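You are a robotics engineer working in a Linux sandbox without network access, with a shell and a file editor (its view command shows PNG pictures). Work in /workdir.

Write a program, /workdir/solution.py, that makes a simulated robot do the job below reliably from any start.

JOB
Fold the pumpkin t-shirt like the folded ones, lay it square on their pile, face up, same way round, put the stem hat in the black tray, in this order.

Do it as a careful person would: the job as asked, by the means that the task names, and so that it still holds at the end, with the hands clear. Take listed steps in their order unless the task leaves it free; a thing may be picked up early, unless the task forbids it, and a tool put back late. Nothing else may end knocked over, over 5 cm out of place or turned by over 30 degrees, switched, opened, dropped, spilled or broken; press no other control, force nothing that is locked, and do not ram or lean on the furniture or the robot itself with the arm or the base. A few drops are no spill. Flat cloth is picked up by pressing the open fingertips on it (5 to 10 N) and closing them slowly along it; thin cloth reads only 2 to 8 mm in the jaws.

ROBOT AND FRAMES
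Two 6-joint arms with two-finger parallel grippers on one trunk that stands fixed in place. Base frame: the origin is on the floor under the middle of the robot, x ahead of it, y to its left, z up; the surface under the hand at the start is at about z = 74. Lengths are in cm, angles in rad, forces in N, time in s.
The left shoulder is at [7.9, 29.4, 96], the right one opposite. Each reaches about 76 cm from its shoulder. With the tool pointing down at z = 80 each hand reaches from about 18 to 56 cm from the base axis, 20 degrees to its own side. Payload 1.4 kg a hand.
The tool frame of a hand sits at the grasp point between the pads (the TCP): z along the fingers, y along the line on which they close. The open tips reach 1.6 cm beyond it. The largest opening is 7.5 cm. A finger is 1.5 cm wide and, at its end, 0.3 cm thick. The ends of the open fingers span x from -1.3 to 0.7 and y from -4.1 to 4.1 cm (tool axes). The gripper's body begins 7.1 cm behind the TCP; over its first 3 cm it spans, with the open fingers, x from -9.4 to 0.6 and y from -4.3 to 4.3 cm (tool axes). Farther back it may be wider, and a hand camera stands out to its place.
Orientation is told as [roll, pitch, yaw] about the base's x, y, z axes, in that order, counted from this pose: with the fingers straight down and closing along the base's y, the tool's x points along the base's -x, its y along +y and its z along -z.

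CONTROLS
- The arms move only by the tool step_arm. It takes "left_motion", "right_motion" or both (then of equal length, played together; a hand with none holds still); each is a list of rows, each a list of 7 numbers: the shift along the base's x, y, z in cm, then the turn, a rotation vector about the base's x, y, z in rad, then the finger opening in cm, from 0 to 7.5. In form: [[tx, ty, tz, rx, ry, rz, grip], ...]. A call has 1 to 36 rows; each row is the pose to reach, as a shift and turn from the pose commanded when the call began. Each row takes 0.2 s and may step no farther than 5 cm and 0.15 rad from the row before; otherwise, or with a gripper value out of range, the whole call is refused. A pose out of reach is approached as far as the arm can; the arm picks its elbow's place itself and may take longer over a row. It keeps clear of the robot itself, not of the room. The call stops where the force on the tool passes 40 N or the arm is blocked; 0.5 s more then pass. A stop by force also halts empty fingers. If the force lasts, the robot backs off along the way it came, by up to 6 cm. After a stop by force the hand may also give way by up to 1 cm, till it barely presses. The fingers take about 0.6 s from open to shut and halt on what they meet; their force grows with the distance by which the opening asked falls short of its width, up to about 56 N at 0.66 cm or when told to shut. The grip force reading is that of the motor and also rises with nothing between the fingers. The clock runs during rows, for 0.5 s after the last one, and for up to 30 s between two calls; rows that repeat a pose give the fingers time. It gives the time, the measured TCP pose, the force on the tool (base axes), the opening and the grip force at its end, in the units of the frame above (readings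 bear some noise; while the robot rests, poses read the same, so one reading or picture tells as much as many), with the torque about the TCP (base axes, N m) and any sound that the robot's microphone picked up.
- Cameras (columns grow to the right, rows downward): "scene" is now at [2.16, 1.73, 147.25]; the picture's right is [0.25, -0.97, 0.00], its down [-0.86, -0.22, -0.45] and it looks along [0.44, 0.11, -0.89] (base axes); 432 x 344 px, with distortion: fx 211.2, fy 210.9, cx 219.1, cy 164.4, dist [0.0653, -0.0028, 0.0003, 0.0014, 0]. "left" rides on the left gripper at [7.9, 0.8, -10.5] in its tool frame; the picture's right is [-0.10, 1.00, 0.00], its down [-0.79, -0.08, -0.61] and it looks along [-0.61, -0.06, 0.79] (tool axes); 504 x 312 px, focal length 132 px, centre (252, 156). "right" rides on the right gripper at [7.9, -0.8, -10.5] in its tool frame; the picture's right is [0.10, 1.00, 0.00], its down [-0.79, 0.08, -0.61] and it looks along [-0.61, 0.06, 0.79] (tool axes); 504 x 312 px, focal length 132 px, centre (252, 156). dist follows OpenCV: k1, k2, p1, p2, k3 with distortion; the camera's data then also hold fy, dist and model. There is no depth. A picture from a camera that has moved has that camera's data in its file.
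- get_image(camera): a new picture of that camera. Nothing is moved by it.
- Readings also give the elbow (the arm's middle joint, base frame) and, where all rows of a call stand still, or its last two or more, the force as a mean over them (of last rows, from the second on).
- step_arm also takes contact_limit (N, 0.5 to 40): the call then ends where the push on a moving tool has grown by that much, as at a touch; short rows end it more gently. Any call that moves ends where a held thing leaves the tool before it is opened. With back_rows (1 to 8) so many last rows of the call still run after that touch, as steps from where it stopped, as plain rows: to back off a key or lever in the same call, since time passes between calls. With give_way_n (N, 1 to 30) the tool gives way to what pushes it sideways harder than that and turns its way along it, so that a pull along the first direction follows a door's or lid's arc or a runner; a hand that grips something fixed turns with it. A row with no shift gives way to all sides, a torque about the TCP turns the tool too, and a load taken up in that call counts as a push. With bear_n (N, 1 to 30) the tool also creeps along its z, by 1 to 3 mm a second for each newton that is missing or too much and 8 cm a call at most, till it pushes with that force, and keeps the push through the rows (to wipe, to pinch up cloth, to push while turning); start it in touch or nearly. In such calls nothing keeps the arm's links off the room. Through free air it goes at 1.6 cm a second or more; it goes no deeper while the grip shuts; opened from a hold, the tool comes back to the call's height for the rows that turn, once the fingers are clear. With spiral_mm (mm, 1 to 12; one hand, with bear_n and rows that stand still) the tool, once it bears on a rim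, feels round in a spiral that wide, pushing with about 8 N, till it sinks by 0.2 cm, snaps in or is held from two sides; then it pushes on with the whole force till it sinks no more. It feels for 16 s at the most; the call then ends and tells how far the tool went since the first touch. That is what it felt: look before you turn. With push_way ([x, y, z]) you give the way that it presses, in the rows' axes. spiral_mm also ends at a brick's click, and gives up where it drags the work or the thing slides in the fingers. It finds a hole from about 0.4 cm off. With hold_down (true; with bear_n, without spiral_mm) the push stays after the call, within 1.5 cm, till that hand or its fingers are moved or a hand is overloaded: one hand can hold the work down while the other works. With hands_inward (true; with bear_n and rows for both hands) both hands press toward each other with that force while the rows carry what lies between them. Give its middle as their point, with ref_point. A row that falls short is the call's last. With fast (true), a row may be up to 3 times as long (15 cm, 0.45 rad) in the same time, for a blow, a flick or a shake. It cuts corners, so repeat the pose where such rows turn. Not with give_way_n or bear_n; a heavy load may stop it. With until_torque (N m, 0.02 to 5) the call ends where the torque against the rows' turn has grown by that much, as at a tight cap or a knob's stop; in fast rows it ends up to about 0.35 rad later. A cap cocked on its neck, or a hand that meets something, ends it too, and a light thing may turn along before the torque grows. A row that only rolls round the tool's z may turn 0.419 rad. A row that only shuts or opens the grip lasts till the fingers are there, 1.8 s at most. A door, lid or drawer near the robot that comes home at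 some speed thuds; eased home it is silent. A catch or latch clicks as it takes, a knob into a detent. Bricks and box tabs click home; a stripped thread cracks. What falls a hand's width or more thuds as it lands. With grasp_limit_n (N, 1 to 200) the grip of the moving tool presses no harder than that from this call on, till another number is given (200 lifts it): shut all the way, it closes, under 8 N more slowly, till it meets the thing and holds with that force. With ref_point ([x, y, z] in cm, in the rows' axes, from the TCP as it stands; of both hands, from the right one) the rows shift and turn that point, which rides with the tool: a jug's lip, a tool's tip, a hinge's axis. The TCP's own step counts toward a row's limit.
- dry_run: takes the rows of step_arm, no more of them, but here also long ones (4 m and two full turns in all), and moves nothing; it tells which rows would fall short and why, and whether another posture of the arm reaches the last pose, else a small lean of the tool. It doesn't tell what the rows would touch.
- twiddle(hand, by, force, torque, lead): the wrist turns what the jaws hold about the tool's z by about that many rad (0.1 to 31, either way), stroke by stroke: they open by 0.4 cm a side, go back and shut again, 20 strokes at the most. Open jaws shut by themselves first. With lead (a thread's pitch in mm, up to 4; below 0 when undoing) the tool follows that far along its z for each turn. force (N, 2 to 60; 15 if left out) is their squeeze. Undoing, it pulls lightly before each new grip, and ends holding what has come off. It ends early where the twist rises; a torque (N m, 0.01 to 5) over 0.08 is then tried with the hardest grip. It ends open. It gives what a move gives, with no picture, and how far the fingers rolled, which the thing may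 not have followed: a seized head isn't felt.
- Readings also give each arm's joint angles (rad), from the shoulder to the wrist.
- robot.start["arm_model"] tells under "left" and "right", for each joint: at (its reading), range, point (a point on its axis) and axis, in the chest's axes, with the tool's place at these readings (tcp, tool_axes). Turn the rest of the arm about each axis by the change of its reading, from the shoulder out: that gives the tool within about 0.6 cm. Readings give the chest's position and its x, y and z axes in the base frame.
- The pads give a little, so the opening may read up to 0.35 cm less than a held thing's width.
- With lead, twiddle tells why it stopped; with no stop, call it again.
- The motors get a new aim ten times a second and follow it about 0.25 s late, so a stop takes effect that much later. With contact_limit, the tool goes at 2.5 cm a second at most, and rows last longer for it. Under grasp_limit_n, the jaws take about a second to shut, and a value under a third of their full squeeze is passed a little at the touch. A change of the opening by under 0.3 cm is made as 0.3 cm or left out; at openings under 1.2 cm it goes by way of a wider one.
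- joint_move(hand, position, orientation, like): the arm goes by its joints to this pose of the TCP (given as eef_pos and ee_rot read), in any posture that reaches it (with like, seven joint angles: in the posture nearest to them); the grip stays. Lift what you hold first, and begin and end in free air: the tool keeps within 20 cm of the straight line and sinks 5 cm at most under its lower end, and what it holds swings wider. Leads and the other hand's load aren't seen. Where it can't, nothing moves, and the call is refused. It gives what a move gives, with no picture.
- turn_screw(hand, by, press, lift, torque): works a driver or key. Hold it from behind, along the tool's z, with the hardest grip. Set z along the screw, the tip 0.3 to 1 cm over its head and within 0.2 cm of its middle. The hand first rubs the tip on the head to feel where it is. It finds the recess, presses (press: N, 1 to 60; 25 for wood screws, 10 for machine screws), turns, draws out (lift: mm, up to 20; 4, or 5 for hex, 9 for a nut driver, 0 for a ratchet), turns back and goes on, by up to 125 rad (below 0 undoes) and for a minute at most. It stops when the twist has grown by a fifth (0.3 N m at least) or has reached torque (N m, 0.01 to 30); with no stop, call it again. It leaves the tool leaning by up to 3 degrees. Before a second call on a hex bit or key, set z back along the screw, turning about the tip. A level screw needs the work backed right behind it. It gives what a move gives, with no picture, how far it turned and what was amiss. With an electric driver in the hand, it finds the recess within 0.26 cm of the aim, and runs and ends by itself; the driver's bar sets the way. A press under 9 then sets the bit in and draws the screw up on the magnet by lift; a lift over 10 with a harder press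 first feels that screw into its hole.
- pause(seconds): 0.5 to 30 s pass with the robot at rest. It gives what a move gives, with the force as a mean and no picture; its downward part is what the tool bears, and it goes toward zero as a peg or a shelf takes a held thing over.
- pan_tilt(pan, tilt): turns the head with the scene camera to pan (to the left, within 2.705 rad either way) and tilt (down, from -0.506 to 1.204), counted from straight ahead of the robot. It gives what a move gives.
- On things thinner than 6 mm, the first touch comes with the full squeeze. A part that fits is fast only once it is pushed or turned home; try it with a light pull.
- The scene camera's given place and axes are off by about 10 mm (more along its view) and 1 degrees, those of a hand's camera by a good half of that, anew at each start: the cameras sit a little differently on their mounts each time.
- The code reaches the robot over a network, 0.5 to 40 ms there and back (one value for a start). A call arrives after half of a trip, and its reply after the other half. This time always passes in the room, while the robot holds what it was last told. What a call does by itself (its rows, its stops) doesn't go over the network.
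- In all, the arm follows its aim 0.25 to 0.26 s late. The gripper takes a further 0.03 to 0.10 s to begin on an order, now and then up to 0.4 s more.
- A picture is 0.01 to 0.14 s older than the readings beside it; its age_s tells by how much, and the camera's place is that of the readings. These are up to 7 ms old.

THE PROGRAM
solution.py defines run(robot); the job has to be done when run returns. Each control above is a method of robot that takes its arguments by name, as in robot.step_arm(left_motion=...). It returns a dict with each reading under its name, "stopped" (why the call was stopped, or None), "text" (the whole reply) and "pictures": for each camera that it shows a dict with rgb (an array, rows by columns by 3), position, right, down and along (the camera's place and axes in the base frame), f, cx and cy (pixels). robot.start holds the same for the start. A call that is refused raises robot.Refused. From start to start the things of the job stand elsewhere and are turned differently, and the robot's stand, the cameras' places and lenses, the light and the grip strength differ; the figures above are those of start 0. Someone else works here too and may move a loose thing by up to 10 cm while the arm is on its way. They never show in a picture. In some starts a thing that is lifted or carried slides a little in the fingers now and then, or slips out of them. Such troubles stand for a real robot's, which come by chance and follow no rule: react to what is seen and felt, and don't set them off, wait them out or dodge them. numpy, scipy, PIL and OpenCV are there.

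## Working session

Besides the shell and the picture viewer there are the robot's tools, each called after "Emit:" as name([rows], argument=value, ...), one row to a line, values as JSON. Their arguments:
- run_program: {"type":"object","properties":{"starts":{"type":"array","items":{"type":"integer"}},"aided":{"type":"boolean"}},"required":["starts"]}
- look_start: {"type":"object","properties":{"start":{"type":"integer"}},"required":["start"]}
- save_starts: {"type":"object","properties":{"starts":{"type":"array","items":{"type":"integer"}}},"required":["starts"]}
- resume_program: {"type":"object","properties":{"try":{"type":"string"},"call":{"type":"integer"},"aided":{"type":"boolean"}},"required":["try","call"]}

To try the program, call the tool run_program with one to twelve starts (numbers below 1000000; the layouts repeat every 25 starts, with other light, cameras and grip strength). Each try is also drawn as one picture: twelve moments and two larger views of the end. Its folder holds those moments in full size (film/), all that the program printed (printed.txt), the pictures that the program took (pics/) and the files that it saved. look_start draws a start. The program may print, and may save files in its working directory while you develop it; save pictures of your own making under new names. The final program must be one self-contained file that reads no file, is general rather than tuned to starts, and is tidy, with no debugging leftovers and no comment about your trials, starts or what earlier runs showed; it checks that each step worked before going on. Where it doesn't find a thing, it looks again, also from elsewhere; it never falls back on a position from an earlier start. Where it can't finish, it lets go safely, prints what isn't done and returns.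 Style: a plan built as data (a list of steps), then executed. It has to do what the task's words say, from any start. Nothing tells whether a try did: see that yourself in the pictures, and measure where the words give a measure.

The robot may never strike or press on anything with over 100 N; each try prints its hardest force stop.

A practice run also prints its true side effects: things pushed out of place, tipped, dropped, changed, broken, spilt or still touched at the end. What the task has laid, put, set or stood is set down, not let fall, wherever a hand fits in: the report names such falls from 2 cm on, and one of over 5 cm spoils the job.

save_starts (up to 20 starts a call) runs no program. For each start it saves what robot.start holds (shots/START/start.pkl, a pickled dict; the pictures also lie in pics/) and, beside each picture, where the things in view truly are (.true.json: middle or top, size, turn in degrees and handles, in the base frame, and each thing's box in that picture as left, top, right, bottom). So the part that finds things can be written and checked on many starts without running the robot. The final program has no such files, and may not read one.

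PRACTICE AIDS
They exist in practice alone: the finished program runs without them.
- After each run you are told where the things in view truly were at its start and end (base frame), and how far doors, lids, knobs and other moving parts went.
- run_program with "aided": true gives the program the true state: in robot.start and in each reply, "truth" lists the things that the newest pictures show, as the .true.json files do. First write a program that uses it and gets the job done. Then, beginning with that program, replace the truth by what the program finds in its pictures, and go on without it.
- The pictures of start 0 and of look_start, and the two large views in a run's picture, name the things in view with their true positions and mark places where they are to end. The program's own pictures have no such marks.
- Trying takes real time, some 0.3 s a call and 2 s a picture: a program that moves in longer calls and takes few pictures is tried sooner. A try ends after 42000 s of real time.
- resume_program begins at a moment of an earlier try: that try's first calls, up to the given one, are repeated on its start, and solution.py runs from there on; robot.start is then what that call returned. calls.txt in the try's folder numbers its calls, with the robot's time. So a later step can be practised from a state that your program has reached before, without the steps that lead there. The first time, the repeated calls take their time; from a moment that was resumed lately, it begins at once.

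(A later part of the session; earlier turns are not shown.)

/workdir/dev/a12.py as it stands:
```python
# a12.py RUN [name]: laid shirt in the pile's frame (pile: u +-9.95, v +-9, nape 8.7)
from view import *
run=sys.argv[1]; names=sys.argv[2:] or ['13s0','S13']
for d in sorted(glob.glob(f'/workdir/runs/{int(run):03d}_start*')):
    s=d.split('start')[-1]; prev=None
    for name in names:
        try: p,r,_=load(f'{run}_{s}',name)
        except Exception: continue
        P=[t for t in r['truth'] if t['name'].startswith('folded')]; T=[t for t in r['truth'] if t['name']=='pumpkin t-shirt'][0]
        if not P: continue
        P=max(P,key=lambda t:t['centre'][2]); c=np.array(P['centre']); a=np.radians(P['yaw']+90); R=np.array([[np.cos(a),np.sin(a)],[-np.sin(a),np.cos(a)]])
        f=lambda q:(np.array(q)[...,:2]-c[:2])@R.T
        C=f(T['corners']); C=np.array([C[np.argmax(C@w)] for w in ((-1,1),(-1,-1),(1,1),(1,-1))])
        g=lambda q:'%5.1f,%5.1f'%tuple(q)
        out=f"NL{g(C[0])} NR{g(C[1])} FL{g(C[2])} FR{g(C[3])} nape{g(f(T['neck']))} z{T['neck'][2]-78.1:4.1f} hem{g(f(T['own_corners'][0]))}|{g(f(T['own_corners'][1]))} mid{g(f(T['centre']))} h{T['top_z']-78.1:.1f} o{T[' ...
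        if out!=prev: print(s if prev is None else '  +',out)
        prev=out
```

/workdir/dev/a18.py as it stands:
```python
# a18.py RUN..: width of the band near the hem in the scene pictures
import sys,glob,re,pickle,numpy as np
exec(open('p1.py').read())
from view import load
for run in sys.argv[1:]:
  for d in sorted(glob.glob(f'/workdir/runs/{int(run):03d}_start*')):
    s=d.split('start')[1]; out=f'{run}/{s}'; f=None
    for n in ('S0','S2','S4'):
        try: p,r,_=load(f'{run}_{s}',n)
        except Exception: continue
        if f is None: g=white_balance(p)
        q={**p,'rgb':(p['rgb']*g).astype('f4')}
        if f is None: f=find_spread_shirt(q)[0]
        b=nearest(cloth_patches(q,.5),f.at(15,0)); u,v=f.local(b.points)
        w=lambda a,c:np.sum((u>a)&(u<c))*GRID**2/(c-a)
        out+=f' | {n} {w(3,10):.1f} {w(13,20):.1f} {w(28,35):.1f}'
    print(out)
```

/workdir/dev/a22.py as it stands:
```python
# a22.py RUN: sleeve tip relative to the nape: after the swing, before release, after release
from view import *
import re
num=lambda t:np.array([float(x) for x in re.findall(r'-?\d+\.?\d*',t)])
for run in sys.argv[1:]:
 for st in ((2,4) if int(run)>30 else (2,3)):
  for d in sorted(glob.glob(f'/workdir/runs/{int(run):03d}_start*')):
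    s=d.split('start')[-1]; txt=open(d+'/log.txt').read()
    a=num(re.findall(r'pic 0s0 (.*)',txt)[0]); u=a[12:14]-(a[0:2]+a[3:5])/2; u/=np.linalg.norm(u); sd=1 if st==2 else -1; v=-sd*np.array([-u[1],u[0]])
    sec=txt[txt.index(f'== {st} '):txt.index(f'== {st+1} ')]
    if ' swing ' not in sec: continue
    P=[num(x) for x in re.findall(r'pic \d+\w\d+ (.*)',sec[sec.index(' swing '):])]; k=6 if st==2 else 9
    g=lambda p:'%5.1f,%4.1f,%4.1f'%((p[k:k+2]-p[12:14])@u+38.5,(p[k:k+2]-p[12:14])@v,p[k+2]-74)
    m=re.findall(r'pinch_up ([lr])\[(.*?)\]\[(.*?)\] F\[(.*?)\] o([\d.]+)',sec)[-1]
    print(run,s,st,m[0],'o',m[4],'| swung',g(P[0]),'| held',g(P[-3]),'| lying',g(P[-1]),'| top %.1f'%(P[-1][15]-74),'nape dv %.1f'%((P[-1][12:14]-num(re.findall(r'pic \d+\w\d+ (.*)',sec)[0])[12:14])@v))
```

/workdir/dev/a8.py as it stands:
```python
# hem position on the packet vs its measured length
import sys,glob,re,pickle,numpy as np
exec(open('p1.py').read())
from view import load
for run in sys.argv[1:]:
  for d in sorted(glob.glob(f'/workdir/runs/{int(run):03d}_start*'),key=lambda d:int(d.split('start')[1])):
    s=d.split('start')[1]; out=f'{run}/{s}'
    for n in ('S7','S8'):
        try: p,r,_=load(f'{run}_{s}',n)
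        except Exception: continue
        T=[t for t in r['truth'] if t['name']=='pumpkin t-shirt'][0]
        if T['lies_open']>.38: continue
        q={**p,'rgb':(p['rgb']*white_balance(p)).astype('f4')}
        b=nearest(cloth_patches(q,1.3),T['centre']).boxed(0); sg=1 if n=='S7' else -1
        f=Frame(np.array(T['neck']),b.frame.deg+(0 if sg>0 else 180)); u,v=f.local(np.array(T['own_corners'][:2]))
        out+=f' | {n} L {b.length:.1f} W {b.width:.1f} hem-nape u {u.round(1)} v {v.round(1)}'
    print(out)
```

```bash
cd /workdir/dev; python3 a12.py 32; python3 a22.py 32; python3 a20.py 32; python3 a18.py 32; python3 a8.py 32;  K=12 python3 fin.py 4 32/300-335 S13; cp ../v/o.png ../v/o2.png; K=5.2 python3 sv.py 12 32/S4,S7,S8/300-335
```

```text
300 NL -6.0,  8.5 NR -6.3,-10.1 FL 10.5,  8.9 FR 11.8, -8.6 nape 12.4,  0.5 z 0.2 hem  9.6,  3.6|  9.6, -7.9 mid  2.3, -0.6 h4.0 o0.3
  + NL-10.3,  8.5 NR -9.8,-10.1 FL  6.3,  9.6 FR  7.0, -9.9 nape  8.4,  0.8 z 0.1 hem  5.9,  4.3|  6.6, -7.3 mid -1.4, -0.3 h3.8 o0.3
303 NL -5.6,  8.6 NR -6.1,-10.2 FL 12.4,  7.7 FR 10.5, -9.9 nape 10.6,  0.1 z-2.2 hem  8.3,  3.2|  7.4, -3.8 mid  1.7, -0.8 h3.8 o0.29
  + NL -9.5,  8.7 NR-10.1,-10.1 FL  8.1,  8.1 FR  6.1,-10.3 nape  8.3, -0.2 z 0.1 hem  4.9,  3.4|  4.0, -4.2 mid -2.0, -0.8 h3.6 o0.31
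304 NL -8.7,  7.0 NR -7.8, -9.3 FL  7.7,  8.5 FR  9.1, -9.2 nape  9.7, -2.3 z 0.5 hem  8.5,  2.8|  9.1, -4.3 mid  0.0, -1.3 h3.4 o0.27
  + NL -9.8,  7.9 NR -8.9, -8.1 FL  6.6,  9.7 FR  8.7, -7.3 nape  8.3, -0.4 z 0.6 hem  7.4,  4.2|  8.4, -3.4 mid -1.1, -0.0 h2.8 o0.27
305 NL -5.6,  7.6 NR -5.7,-10.7 FL 10.7,  8.5 FR 10.8,-10.0 nape 12.0, -0.0 z-0.6 hem  9.9,  4.1|  9.6, -8.5 mid  2.4, -1.4 h3.9 o0.31
  + NL -8.6,  8.6 NR -9.7, -9.8 FL  8.8,  7.6 FR  7.3,-11.1 nape  8.3, -0.3 z 0.7 hem  7.0,  4.2|  7.1, -9.5 mid -1.1, -0.9 h3.6 o0.31
306 NL -8.8,  7.9 NR -8.7, -9.6 FL  7.9,  9.6 FR  8.2, -8.9 nape  8.8,  2.0 z 0.2 hem  7.0,  5.3|  7.2, -6.7 mid -0.7, -0.3 h3.3 o0.29
307 NL -6.4,  7.4 NR -4.4,-11.0 FL  9.2, 11.1 FR 12.7, -6.8 nape 11.2,  2.1 z-1.7 hem  9.5,  7.5|  9.9, -4.8 mid  2.8, -0.3 h3.2 o0.29
  + NL -8.8,  7.7 NR -8.4,-10.7 FL  6.4, 10.5 FR  7.9, -9.2 nape  8.9,  0.9 z 0.1 hem  7.0,  6.7|  6.7, -6.0 mid -0.6, -0.7 h3.5 o0.3
308 NL-10.0,  7.5 NR -9.1, -7.4 FL  6.1,  9.6 FR  9.4, -7.1 nape  9.5, -0.0 z 0.2 hem  6.4,  5.5|  7.2, -4.2 mid -0.8,  0.3 h3.7 o0.29
  + NL-10.0,  7.6 NR -9.9, -7.3 FL  6.1,  9.5 FR  8.2, -8.4 nape  8.8, -0.8 z 0.2 hem  6.4,  5.5|  6.4, -5.3 mid -1.2,  0.0 h3.8 o0.29
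309 NL -6.7,  4.5 NR -5.0,-10.1 FL  9.2,  7.6 FR 12.1, -7.8 nape 11.2, -0.1 z 0.1 hem  8.0,  3.8|  9.6, -5.4 mid  2.0, -1.5 h4.2 o0.25
  + NL -7.7,  5.9 NR -9.0, -7.5 FL  7.5,  7.5 FR  7.5, -8.2 nape  8.5,  0.4 z 1.3 hem  7.1,  3.9|  7.0, -5.6 mid -0.4, -0.4 h4.4 o0.23
310 NL-10.0,  4.7 NR -8.2,-10.9 FL  5.1,  9.0 FR  9.5, -6.9 nape  5.6, -3.0 z 4.2 hem  6.5,  5.3|  6.8, -4.6 mid -1.0, -1.9 h5.0 o0.24
  + NL-10.2,  6.4 NR -9.4, -9.4 FL  5.2,  9.4 FR  8.1, -7.3 nape  7.8, -0.9 z 0.1 hem  6.4,  5.7|  5.9, -4.3 mid -1.6, -0.7 h3.4 o0.26
331 NL -8.4,  9.2 NR -9.9, -9.2 FL  7.7,  9.1 FR  6.6,-10.3 nape  8.3,  1.0 z 0.2 hem  7.2,  2.4|  6.6, -6.9 mid -1.0, -0.4 h3.7 o0.29
333 NL-10.7,  8.1 NR -9.4,-10.3 FL  6.6,  9.3 FR  8.0, -8.6 nape  8.5,  1.0 z 0.1 hem  5.5,  6.7|  5.9, -6.2 mid -1.7, -0.6 h3.2 o0.31
  + NL-10.4,  8.1 NR -9.5,-10.3 FL  6.6,  9.3 FR  7.7, -9.1 nape  8.6,  0.6 z 0.1 hem  5.5,  6.7|  5.8, -6.5 mid -1.6, -0.8 h3.0 o0.31
335 NL -9.6,  9.3 NR -7.8, -9.1 FL  7.9,  9.0 FR  9.2, -6.3 nape  8.4, -0.1 z 0.1 hem  5.9,  7.2|  6.4, -4.9 mid -1.1,  0.6 h3.7 o0.28
  + NL -9.5,  9.4 NR -8.8, -8.9 FL  7.2,  9.5 FR  8.2, -7.8 nape  8.4, -0.3 z 0.1 hem  5.9,  7.3|  6.4, -5.1 mid -1.3,  0.5 h3.3 o0.29
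32 300 2 l o 0.22 | swung  30.7,-1.8, 5.1 | held  31.8,-0.1, 4.8 | lying  30.8, 2.9, 1.5 | top 2.6 nape dv -1.6
32 303 2 l o 0.22 | swung  32.1,-1.9, 4.8 | held  32.1,-1.9, 4.8 | lying  31.3, 0.6, 1.5 | top 2.3 nape dv -1.0
32 304 2 l o 0.29 | swung  30.6, 0.6, 6.4 | held  30.6, 0.6, 6.4 | lying  28.8, 5.8, 2.1 | top 2.1 nape dv -2.2
32 305 2 l o 0.21 | swung  30.9,-1.2, 4.5 | held  31.9, 0.3, 4.0 | lying  30.8, 2.6, 1.4 | top 2.4 nape dv -1.4
32 306 2 l o 0.23 | swung  31.3,-2.3, 4.3 | held  33.1,-0.1, 3.9 | lying  30.9, 2.9, 2.3 | top 2.6 nape dv -0.7
32 307 2 l o 0.22 | swung  31.4,-1.6, 3.5 | held  32.4, 0.0, 3.3 | lying  31.7, 2.0, 1.2 | top 2.7 nape dv -1.2
32 308 2 l o 0.28 | swung  31.1,-0.5, 5.8 | held  31.5, 0.1, 5.4 | lying  30.0, 4.1, 1.6 | top 3.4 nape dv -1.6
32 309 2 l o 0.28 | swung  31.3,-0.1, 5.2 | held  31.8, 0.9, 5.0 | lying  30.3, 4.6, 1.5 | top 2.3 nape dv -1.9
32 310 2 l o 0.21 | swung  31.6,-1.1, 5.0 | held  31.6,-1.1, 5.0 | lying  29.6, 5.0, 2.0 | top 2.3 nape dv -1.3
32 331 2 l o 0.2 | swung  31.5,-2.1, 5.0 | held  33.1, 0.1, 4.8 | lying  31.6, 2.6, 1.2 | top 2.4 nape dv -1.3
32 333 2 l o 0.25 | swung  31.3,-0.9, 5.8 | held  31.7,-0.2, 5.3 | lying  30.7, 2.9, 1.3 | top 2.1 nape dv -1.7
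32 335 2 l o 0.2 | swung  31.4,-1.2, 4.8 | held  32.1,-0.3, 4.7 | lying  30.2, 3.6, 1.7 | top 2.4 nape dv -1.0
32 300 4 l o 0.25 | swung  30.8,-2.1, 5.5 | held  31.6,-0.6, 5.1 | lying  30.4, 1.4, 3.2 | top 3.2 nape dv -1.4
32 303 4 r o 0.24 | swung  30.6,-1.3, 6.0 | held  31.6, 0.4, 5.5 | lying  31.1, 3.9, 2.6 | top 2.6 nape dv -1.4
32 304 4 r o 0.24 | swung  30.9,-0.2, 9.0 | held  30.9,-0.2, 9.0 | lying  30.9, 5.5, 2.3 | top 2.5 nape dv -2.1
32 305 4 l o 0.18 | swung  32.0,-1.5, 4.6 | held  32.8,-0.1, 4.4 | lying  30.9, 3.0, 2.2 | top 2.8 nape dv -1.2
32 306 4 l o 0.26 | swung  31.5,-1.3, 4.1 | held  32.4, 0.0, 3.8 | lying  30.5, 2.8, 3.1 | top 3.1 nape dv -1.9
32 307 4 l o 0.25 | swung  31.2,-1.0, 5.3 | held  31.7, 0.2, 5.0 | lying  30.7, 2.7, 2.5 | top 2.7 nape dv -1.6
32 308 4 r o 0.18 | swung  31.3,-2.9, 6.1 | held  32.5,-1.0, 5.2 | lying  32.5, 0.8, 3.0 | top 4.4 nape dv -0.6
32 309 4 l o 0.24 | swung  32.1, 0.1, 4.8 | held  32.1, 0.1, 4.8 | lying  31.8, 4.2, 2.4 | top 3.1 nape dv -2.2
32 310 4 r o 0.23 | swung  30.8,-1.0, 6.1 | held  30.8,-1.0, 6.1 | lying  29.7, 4.2, 2.5 | top 2.6 nape dv -1.0
32 331 4 l o 0.23 | swung  30.7,-1.5, 5.2 | held  32.0, 0.5, 4.8 | lying  31.3, 2.5, 2.3 | top 2.3 nape dv -1.3
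32 333 4 r o 0.2 | swung  31.4,-2.2, 5.5 | held  32.3,-0.8, 5.4 | lying  30.2, 3.5, 2.2 | top 2.4 nape dv -0.7
32 335 4 r o 0.22 | swung  31.2,-1.3, 5.7 | held  32.2,-0.0, 5.7 | lying  30.8, 3.6, 2.1 | top 2.4 nape dv -1.0
32 300 close 0.81/48 0.81/48 | lift 0.81/49 0.81/48 | then 0.81/49 0.78/48 | hem moved L [ 5.2 -0.8  3.7] R [3.8 1.1 2.6] hang [2. 3.] 
32 303 close 0.46/13 0.29/58 | lift 0.46/12 0.29/58 | then 0.46/12 0.29/58 | hem moved L [3.3 0.2 2.5] R [3.1 0.4 1.4] hang [3. 3.] 
32 304 close 0.87/17 0.69/5 | lift 0.85/17 0.45/53 | then 0.85/17 0.45/53 | hem moved L [ 4.9 -0.7  3.6] R [4.4 0.3 3.3] hang [2. 2.] 
32 305 close 0.75/25 0.75/23 | lift 0.75/24 0.72/23 | then 0.75/25 0.72/22 | hem moved L [ 3.6 -0.1  3.1] R [ 3.8 -0.7  2.4] hang [1. 2.] 
32 306 close 0.81/43 0.7/45 | lift 0.81/43 0.7/44 | then 0.81/43 0.7/44 | hem moved L [5.  0.6 3.4] R [3.3 1.2 2.4] hang [2. 2.] 
32 307 close 0.37/6 0.47/7 | lift 0.19/58 0.31/58 | then 0.19/58 0.31/58 | hem moved L [3.3 0.3 2.6] R [2.3 0.  1.3] hang [4. 4.] 
32 308 close 0.72/16 0.84/46 | lift 0.72/15 0.84/46 | then 0.72/16 0.84/46 | hem moved L [1.6 1.  1.3] R [4.7 0.7 3. ] hang [0. 3.] 
32 309 close 0.8/47 0.84/46 | lift 0.8/47 0.84/46 | then 0.8/46 0.84/45 | hem moved L [3.9 0.2 2.8] R [3.5 1.5 2.7] hang [0. 1.] 
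32 310 close 0.37/55 0.83/50 | lift 0.37/55 0.83/49 | then 0.37/55 0.83/49 | hem moved L [3.8 1.9 3.5] R [3.4 1.4 2.8] hang [3. 4.] 
32 331 close 0.74/20 0.74/16 | lift 0.74/19 0.74/14 | then 0.74/19 0.74/14 | hem moved L [ 4.7 -1.   4. ] R [3.9 0.1 2.9] hang [3. 3.] 
32 333 close 0.7/9 0.75/46 | lift 0.7/8 0.75/46 | then 0.7/8 0.75/46 | hem moved L [4.4 0.  1.9] R [3.7 0.1 1.9] hang [0. 1.] 
32 335 close 0.85/23 0.83/54 | lift 0.85/22 0.81/53 | then 0.84/23 0.81/54 | hem moved L [ 3.2 -0.5  2.7] R [4.  0.5 2.1] hang [2. 2.] 
32/300 | S0 31.0 31.0 43.1 | S2 24.9 25.0 32.0 | S4 18.9 19.2 19.9
32/303 | S0 29.8 29.8 41.2 | S2 24.3 24.8 31.6 | S4 17.7 18.3 19.3
32/304 | S0 30.0 30.0 42.1 | S2 24.5 23.9 29.7 | S4 16.4 16.5 16.2
32/305 | S0 30.2 30.1 42.2 | S2 24.7 24.6 31.2 | S4 18.6 18.8 18.8
32/306 | S0 30.1 30.1 41.9 | S2 24.4 24.3 30.7 | S4 17.8 17.9 18.5
32/307 | S0 30.0 30.0 42.1 | S2 24.3 24.3 31.3 | S4 18.4 18.7 19.2
32/308 | S0 30.3 30.3 42.1 | S2 24.7 24.5 30.7 | S4 17.7 17.6 16.6
32/309 | S0 30.5 30.5 42.6 | S2 24.9 24.6 30.8 | S4 16.4 16.7 17.4
32/310 | S0 30.2 30.2 41.9 | S2 24.0 23.6 29.7 | S4 17.2 16.7 11.0
32/331 | S0 30.9 31.0 43.9 | S2 25.3 25.2 32.8 | S4 18.6 19.2 20.2
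32/333 | S0 29.9 29.9 41.7 | S2 24.4 24.3 31.0 | S4 18.6 18.5 18.2
32/335 | S0 30.1 30.2 42.4 | S2 24.5 24.4 30.8 | S4 18.1 17.9 12.6
32/300 | S7 L 20.5 W 19.4 hem-nape u [-4.3 -4.7] v [-3.8  7.8] | S8 L 21.7 W 19.2 hem-nape u [-3.9 -4.6] v [-4.2  7.4]
32/303 | S7 L 19.5 W 18.7 hem-nape u [-4.9 -5.1] v [-4.8  5.6] | S8 L 21.1 W 18.8 hem-nape u [-4.6 -5. ] v [-4.4  5.4]
32/304 | S7 L 20.0 W 16.6 hem-nape u [-3.2 -3.6] v [-4.9  2.4] | S8 L 20.8 W 16.7 hem-nape u [-3.2 -3.2] v [-5.3  2. ]
32/305 | S7 L 19.9 W 19.0 hem-nape u [-4.3 -4.6] v [-5.7  7.1] | S8 L 21.1 W 18.8 hem-nape u [-4.3 -3.8] v [-5.2  7.4]
32/306 | S7 L 20.0 W 18.2 hem-nape u [-4.7 -4.7] v [-4.9  7.8] | S8 L 21.3 W 17.8 hem-nape u [-4.5 -4.2] v [-4.9  7.3]
32/307 | S7 L 20.3 W 19.3 hem-nape u [-5.5 -5.1] v [-5.4  7.7] | S8 L 21.3 W 18.5 hem-nape u [-5.2 -5. ] v [-5.5  7.7]
32/308 | S7 L 20.3 W 17.4 hem-nape u [-6.6 -5.2] v [-6.4  4. ] | S8 L 22.0 W 17.8 hem-nape u [-6.1 -4.6] v [-4.8  4.1]
32/309 | S7 L 20.1 W 16.8 hem-nape u [-5.6 -5.3] v [-4.7  5.4] | S8 L 21.1 W 16.7 hem-nape u [-5.4 -4.7] v [-5.4  4.8]
32/310 | S7 L 20.7 W 16.7 hem-nape u [-5.5 -6.2] v [-6.1  4.8] | S8 L 22.0 W 17.1 hem-nape u [-5.4 -5.5] v [-6.3  4.4]
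32/331 | S7 L 20.3 W 19.8 hem-nape u [-4.1 -4. ] v [-2.6  7.5] | S8 L 21.8 W 19.3 hem-nape u [-3.7 -4.5] v [-3.6  7.2]
32/333 | S7 L 20.3 W 18.5 hem-nape u [-4.3 -5. ] v [-6.   6.9] | S8 L 21.1 W 18.2 hem-nape u [-4.6 -4.4] v [-6.   6.9]
32/335 | S7 L 20.3 W 17.7 hem-nape u [-5.1 -4.8] v [-6.5  6.2] | S8 L 21.6 W 18.0 hem-nape u [-5.  -4.6] v [-6.6  6.1]
```

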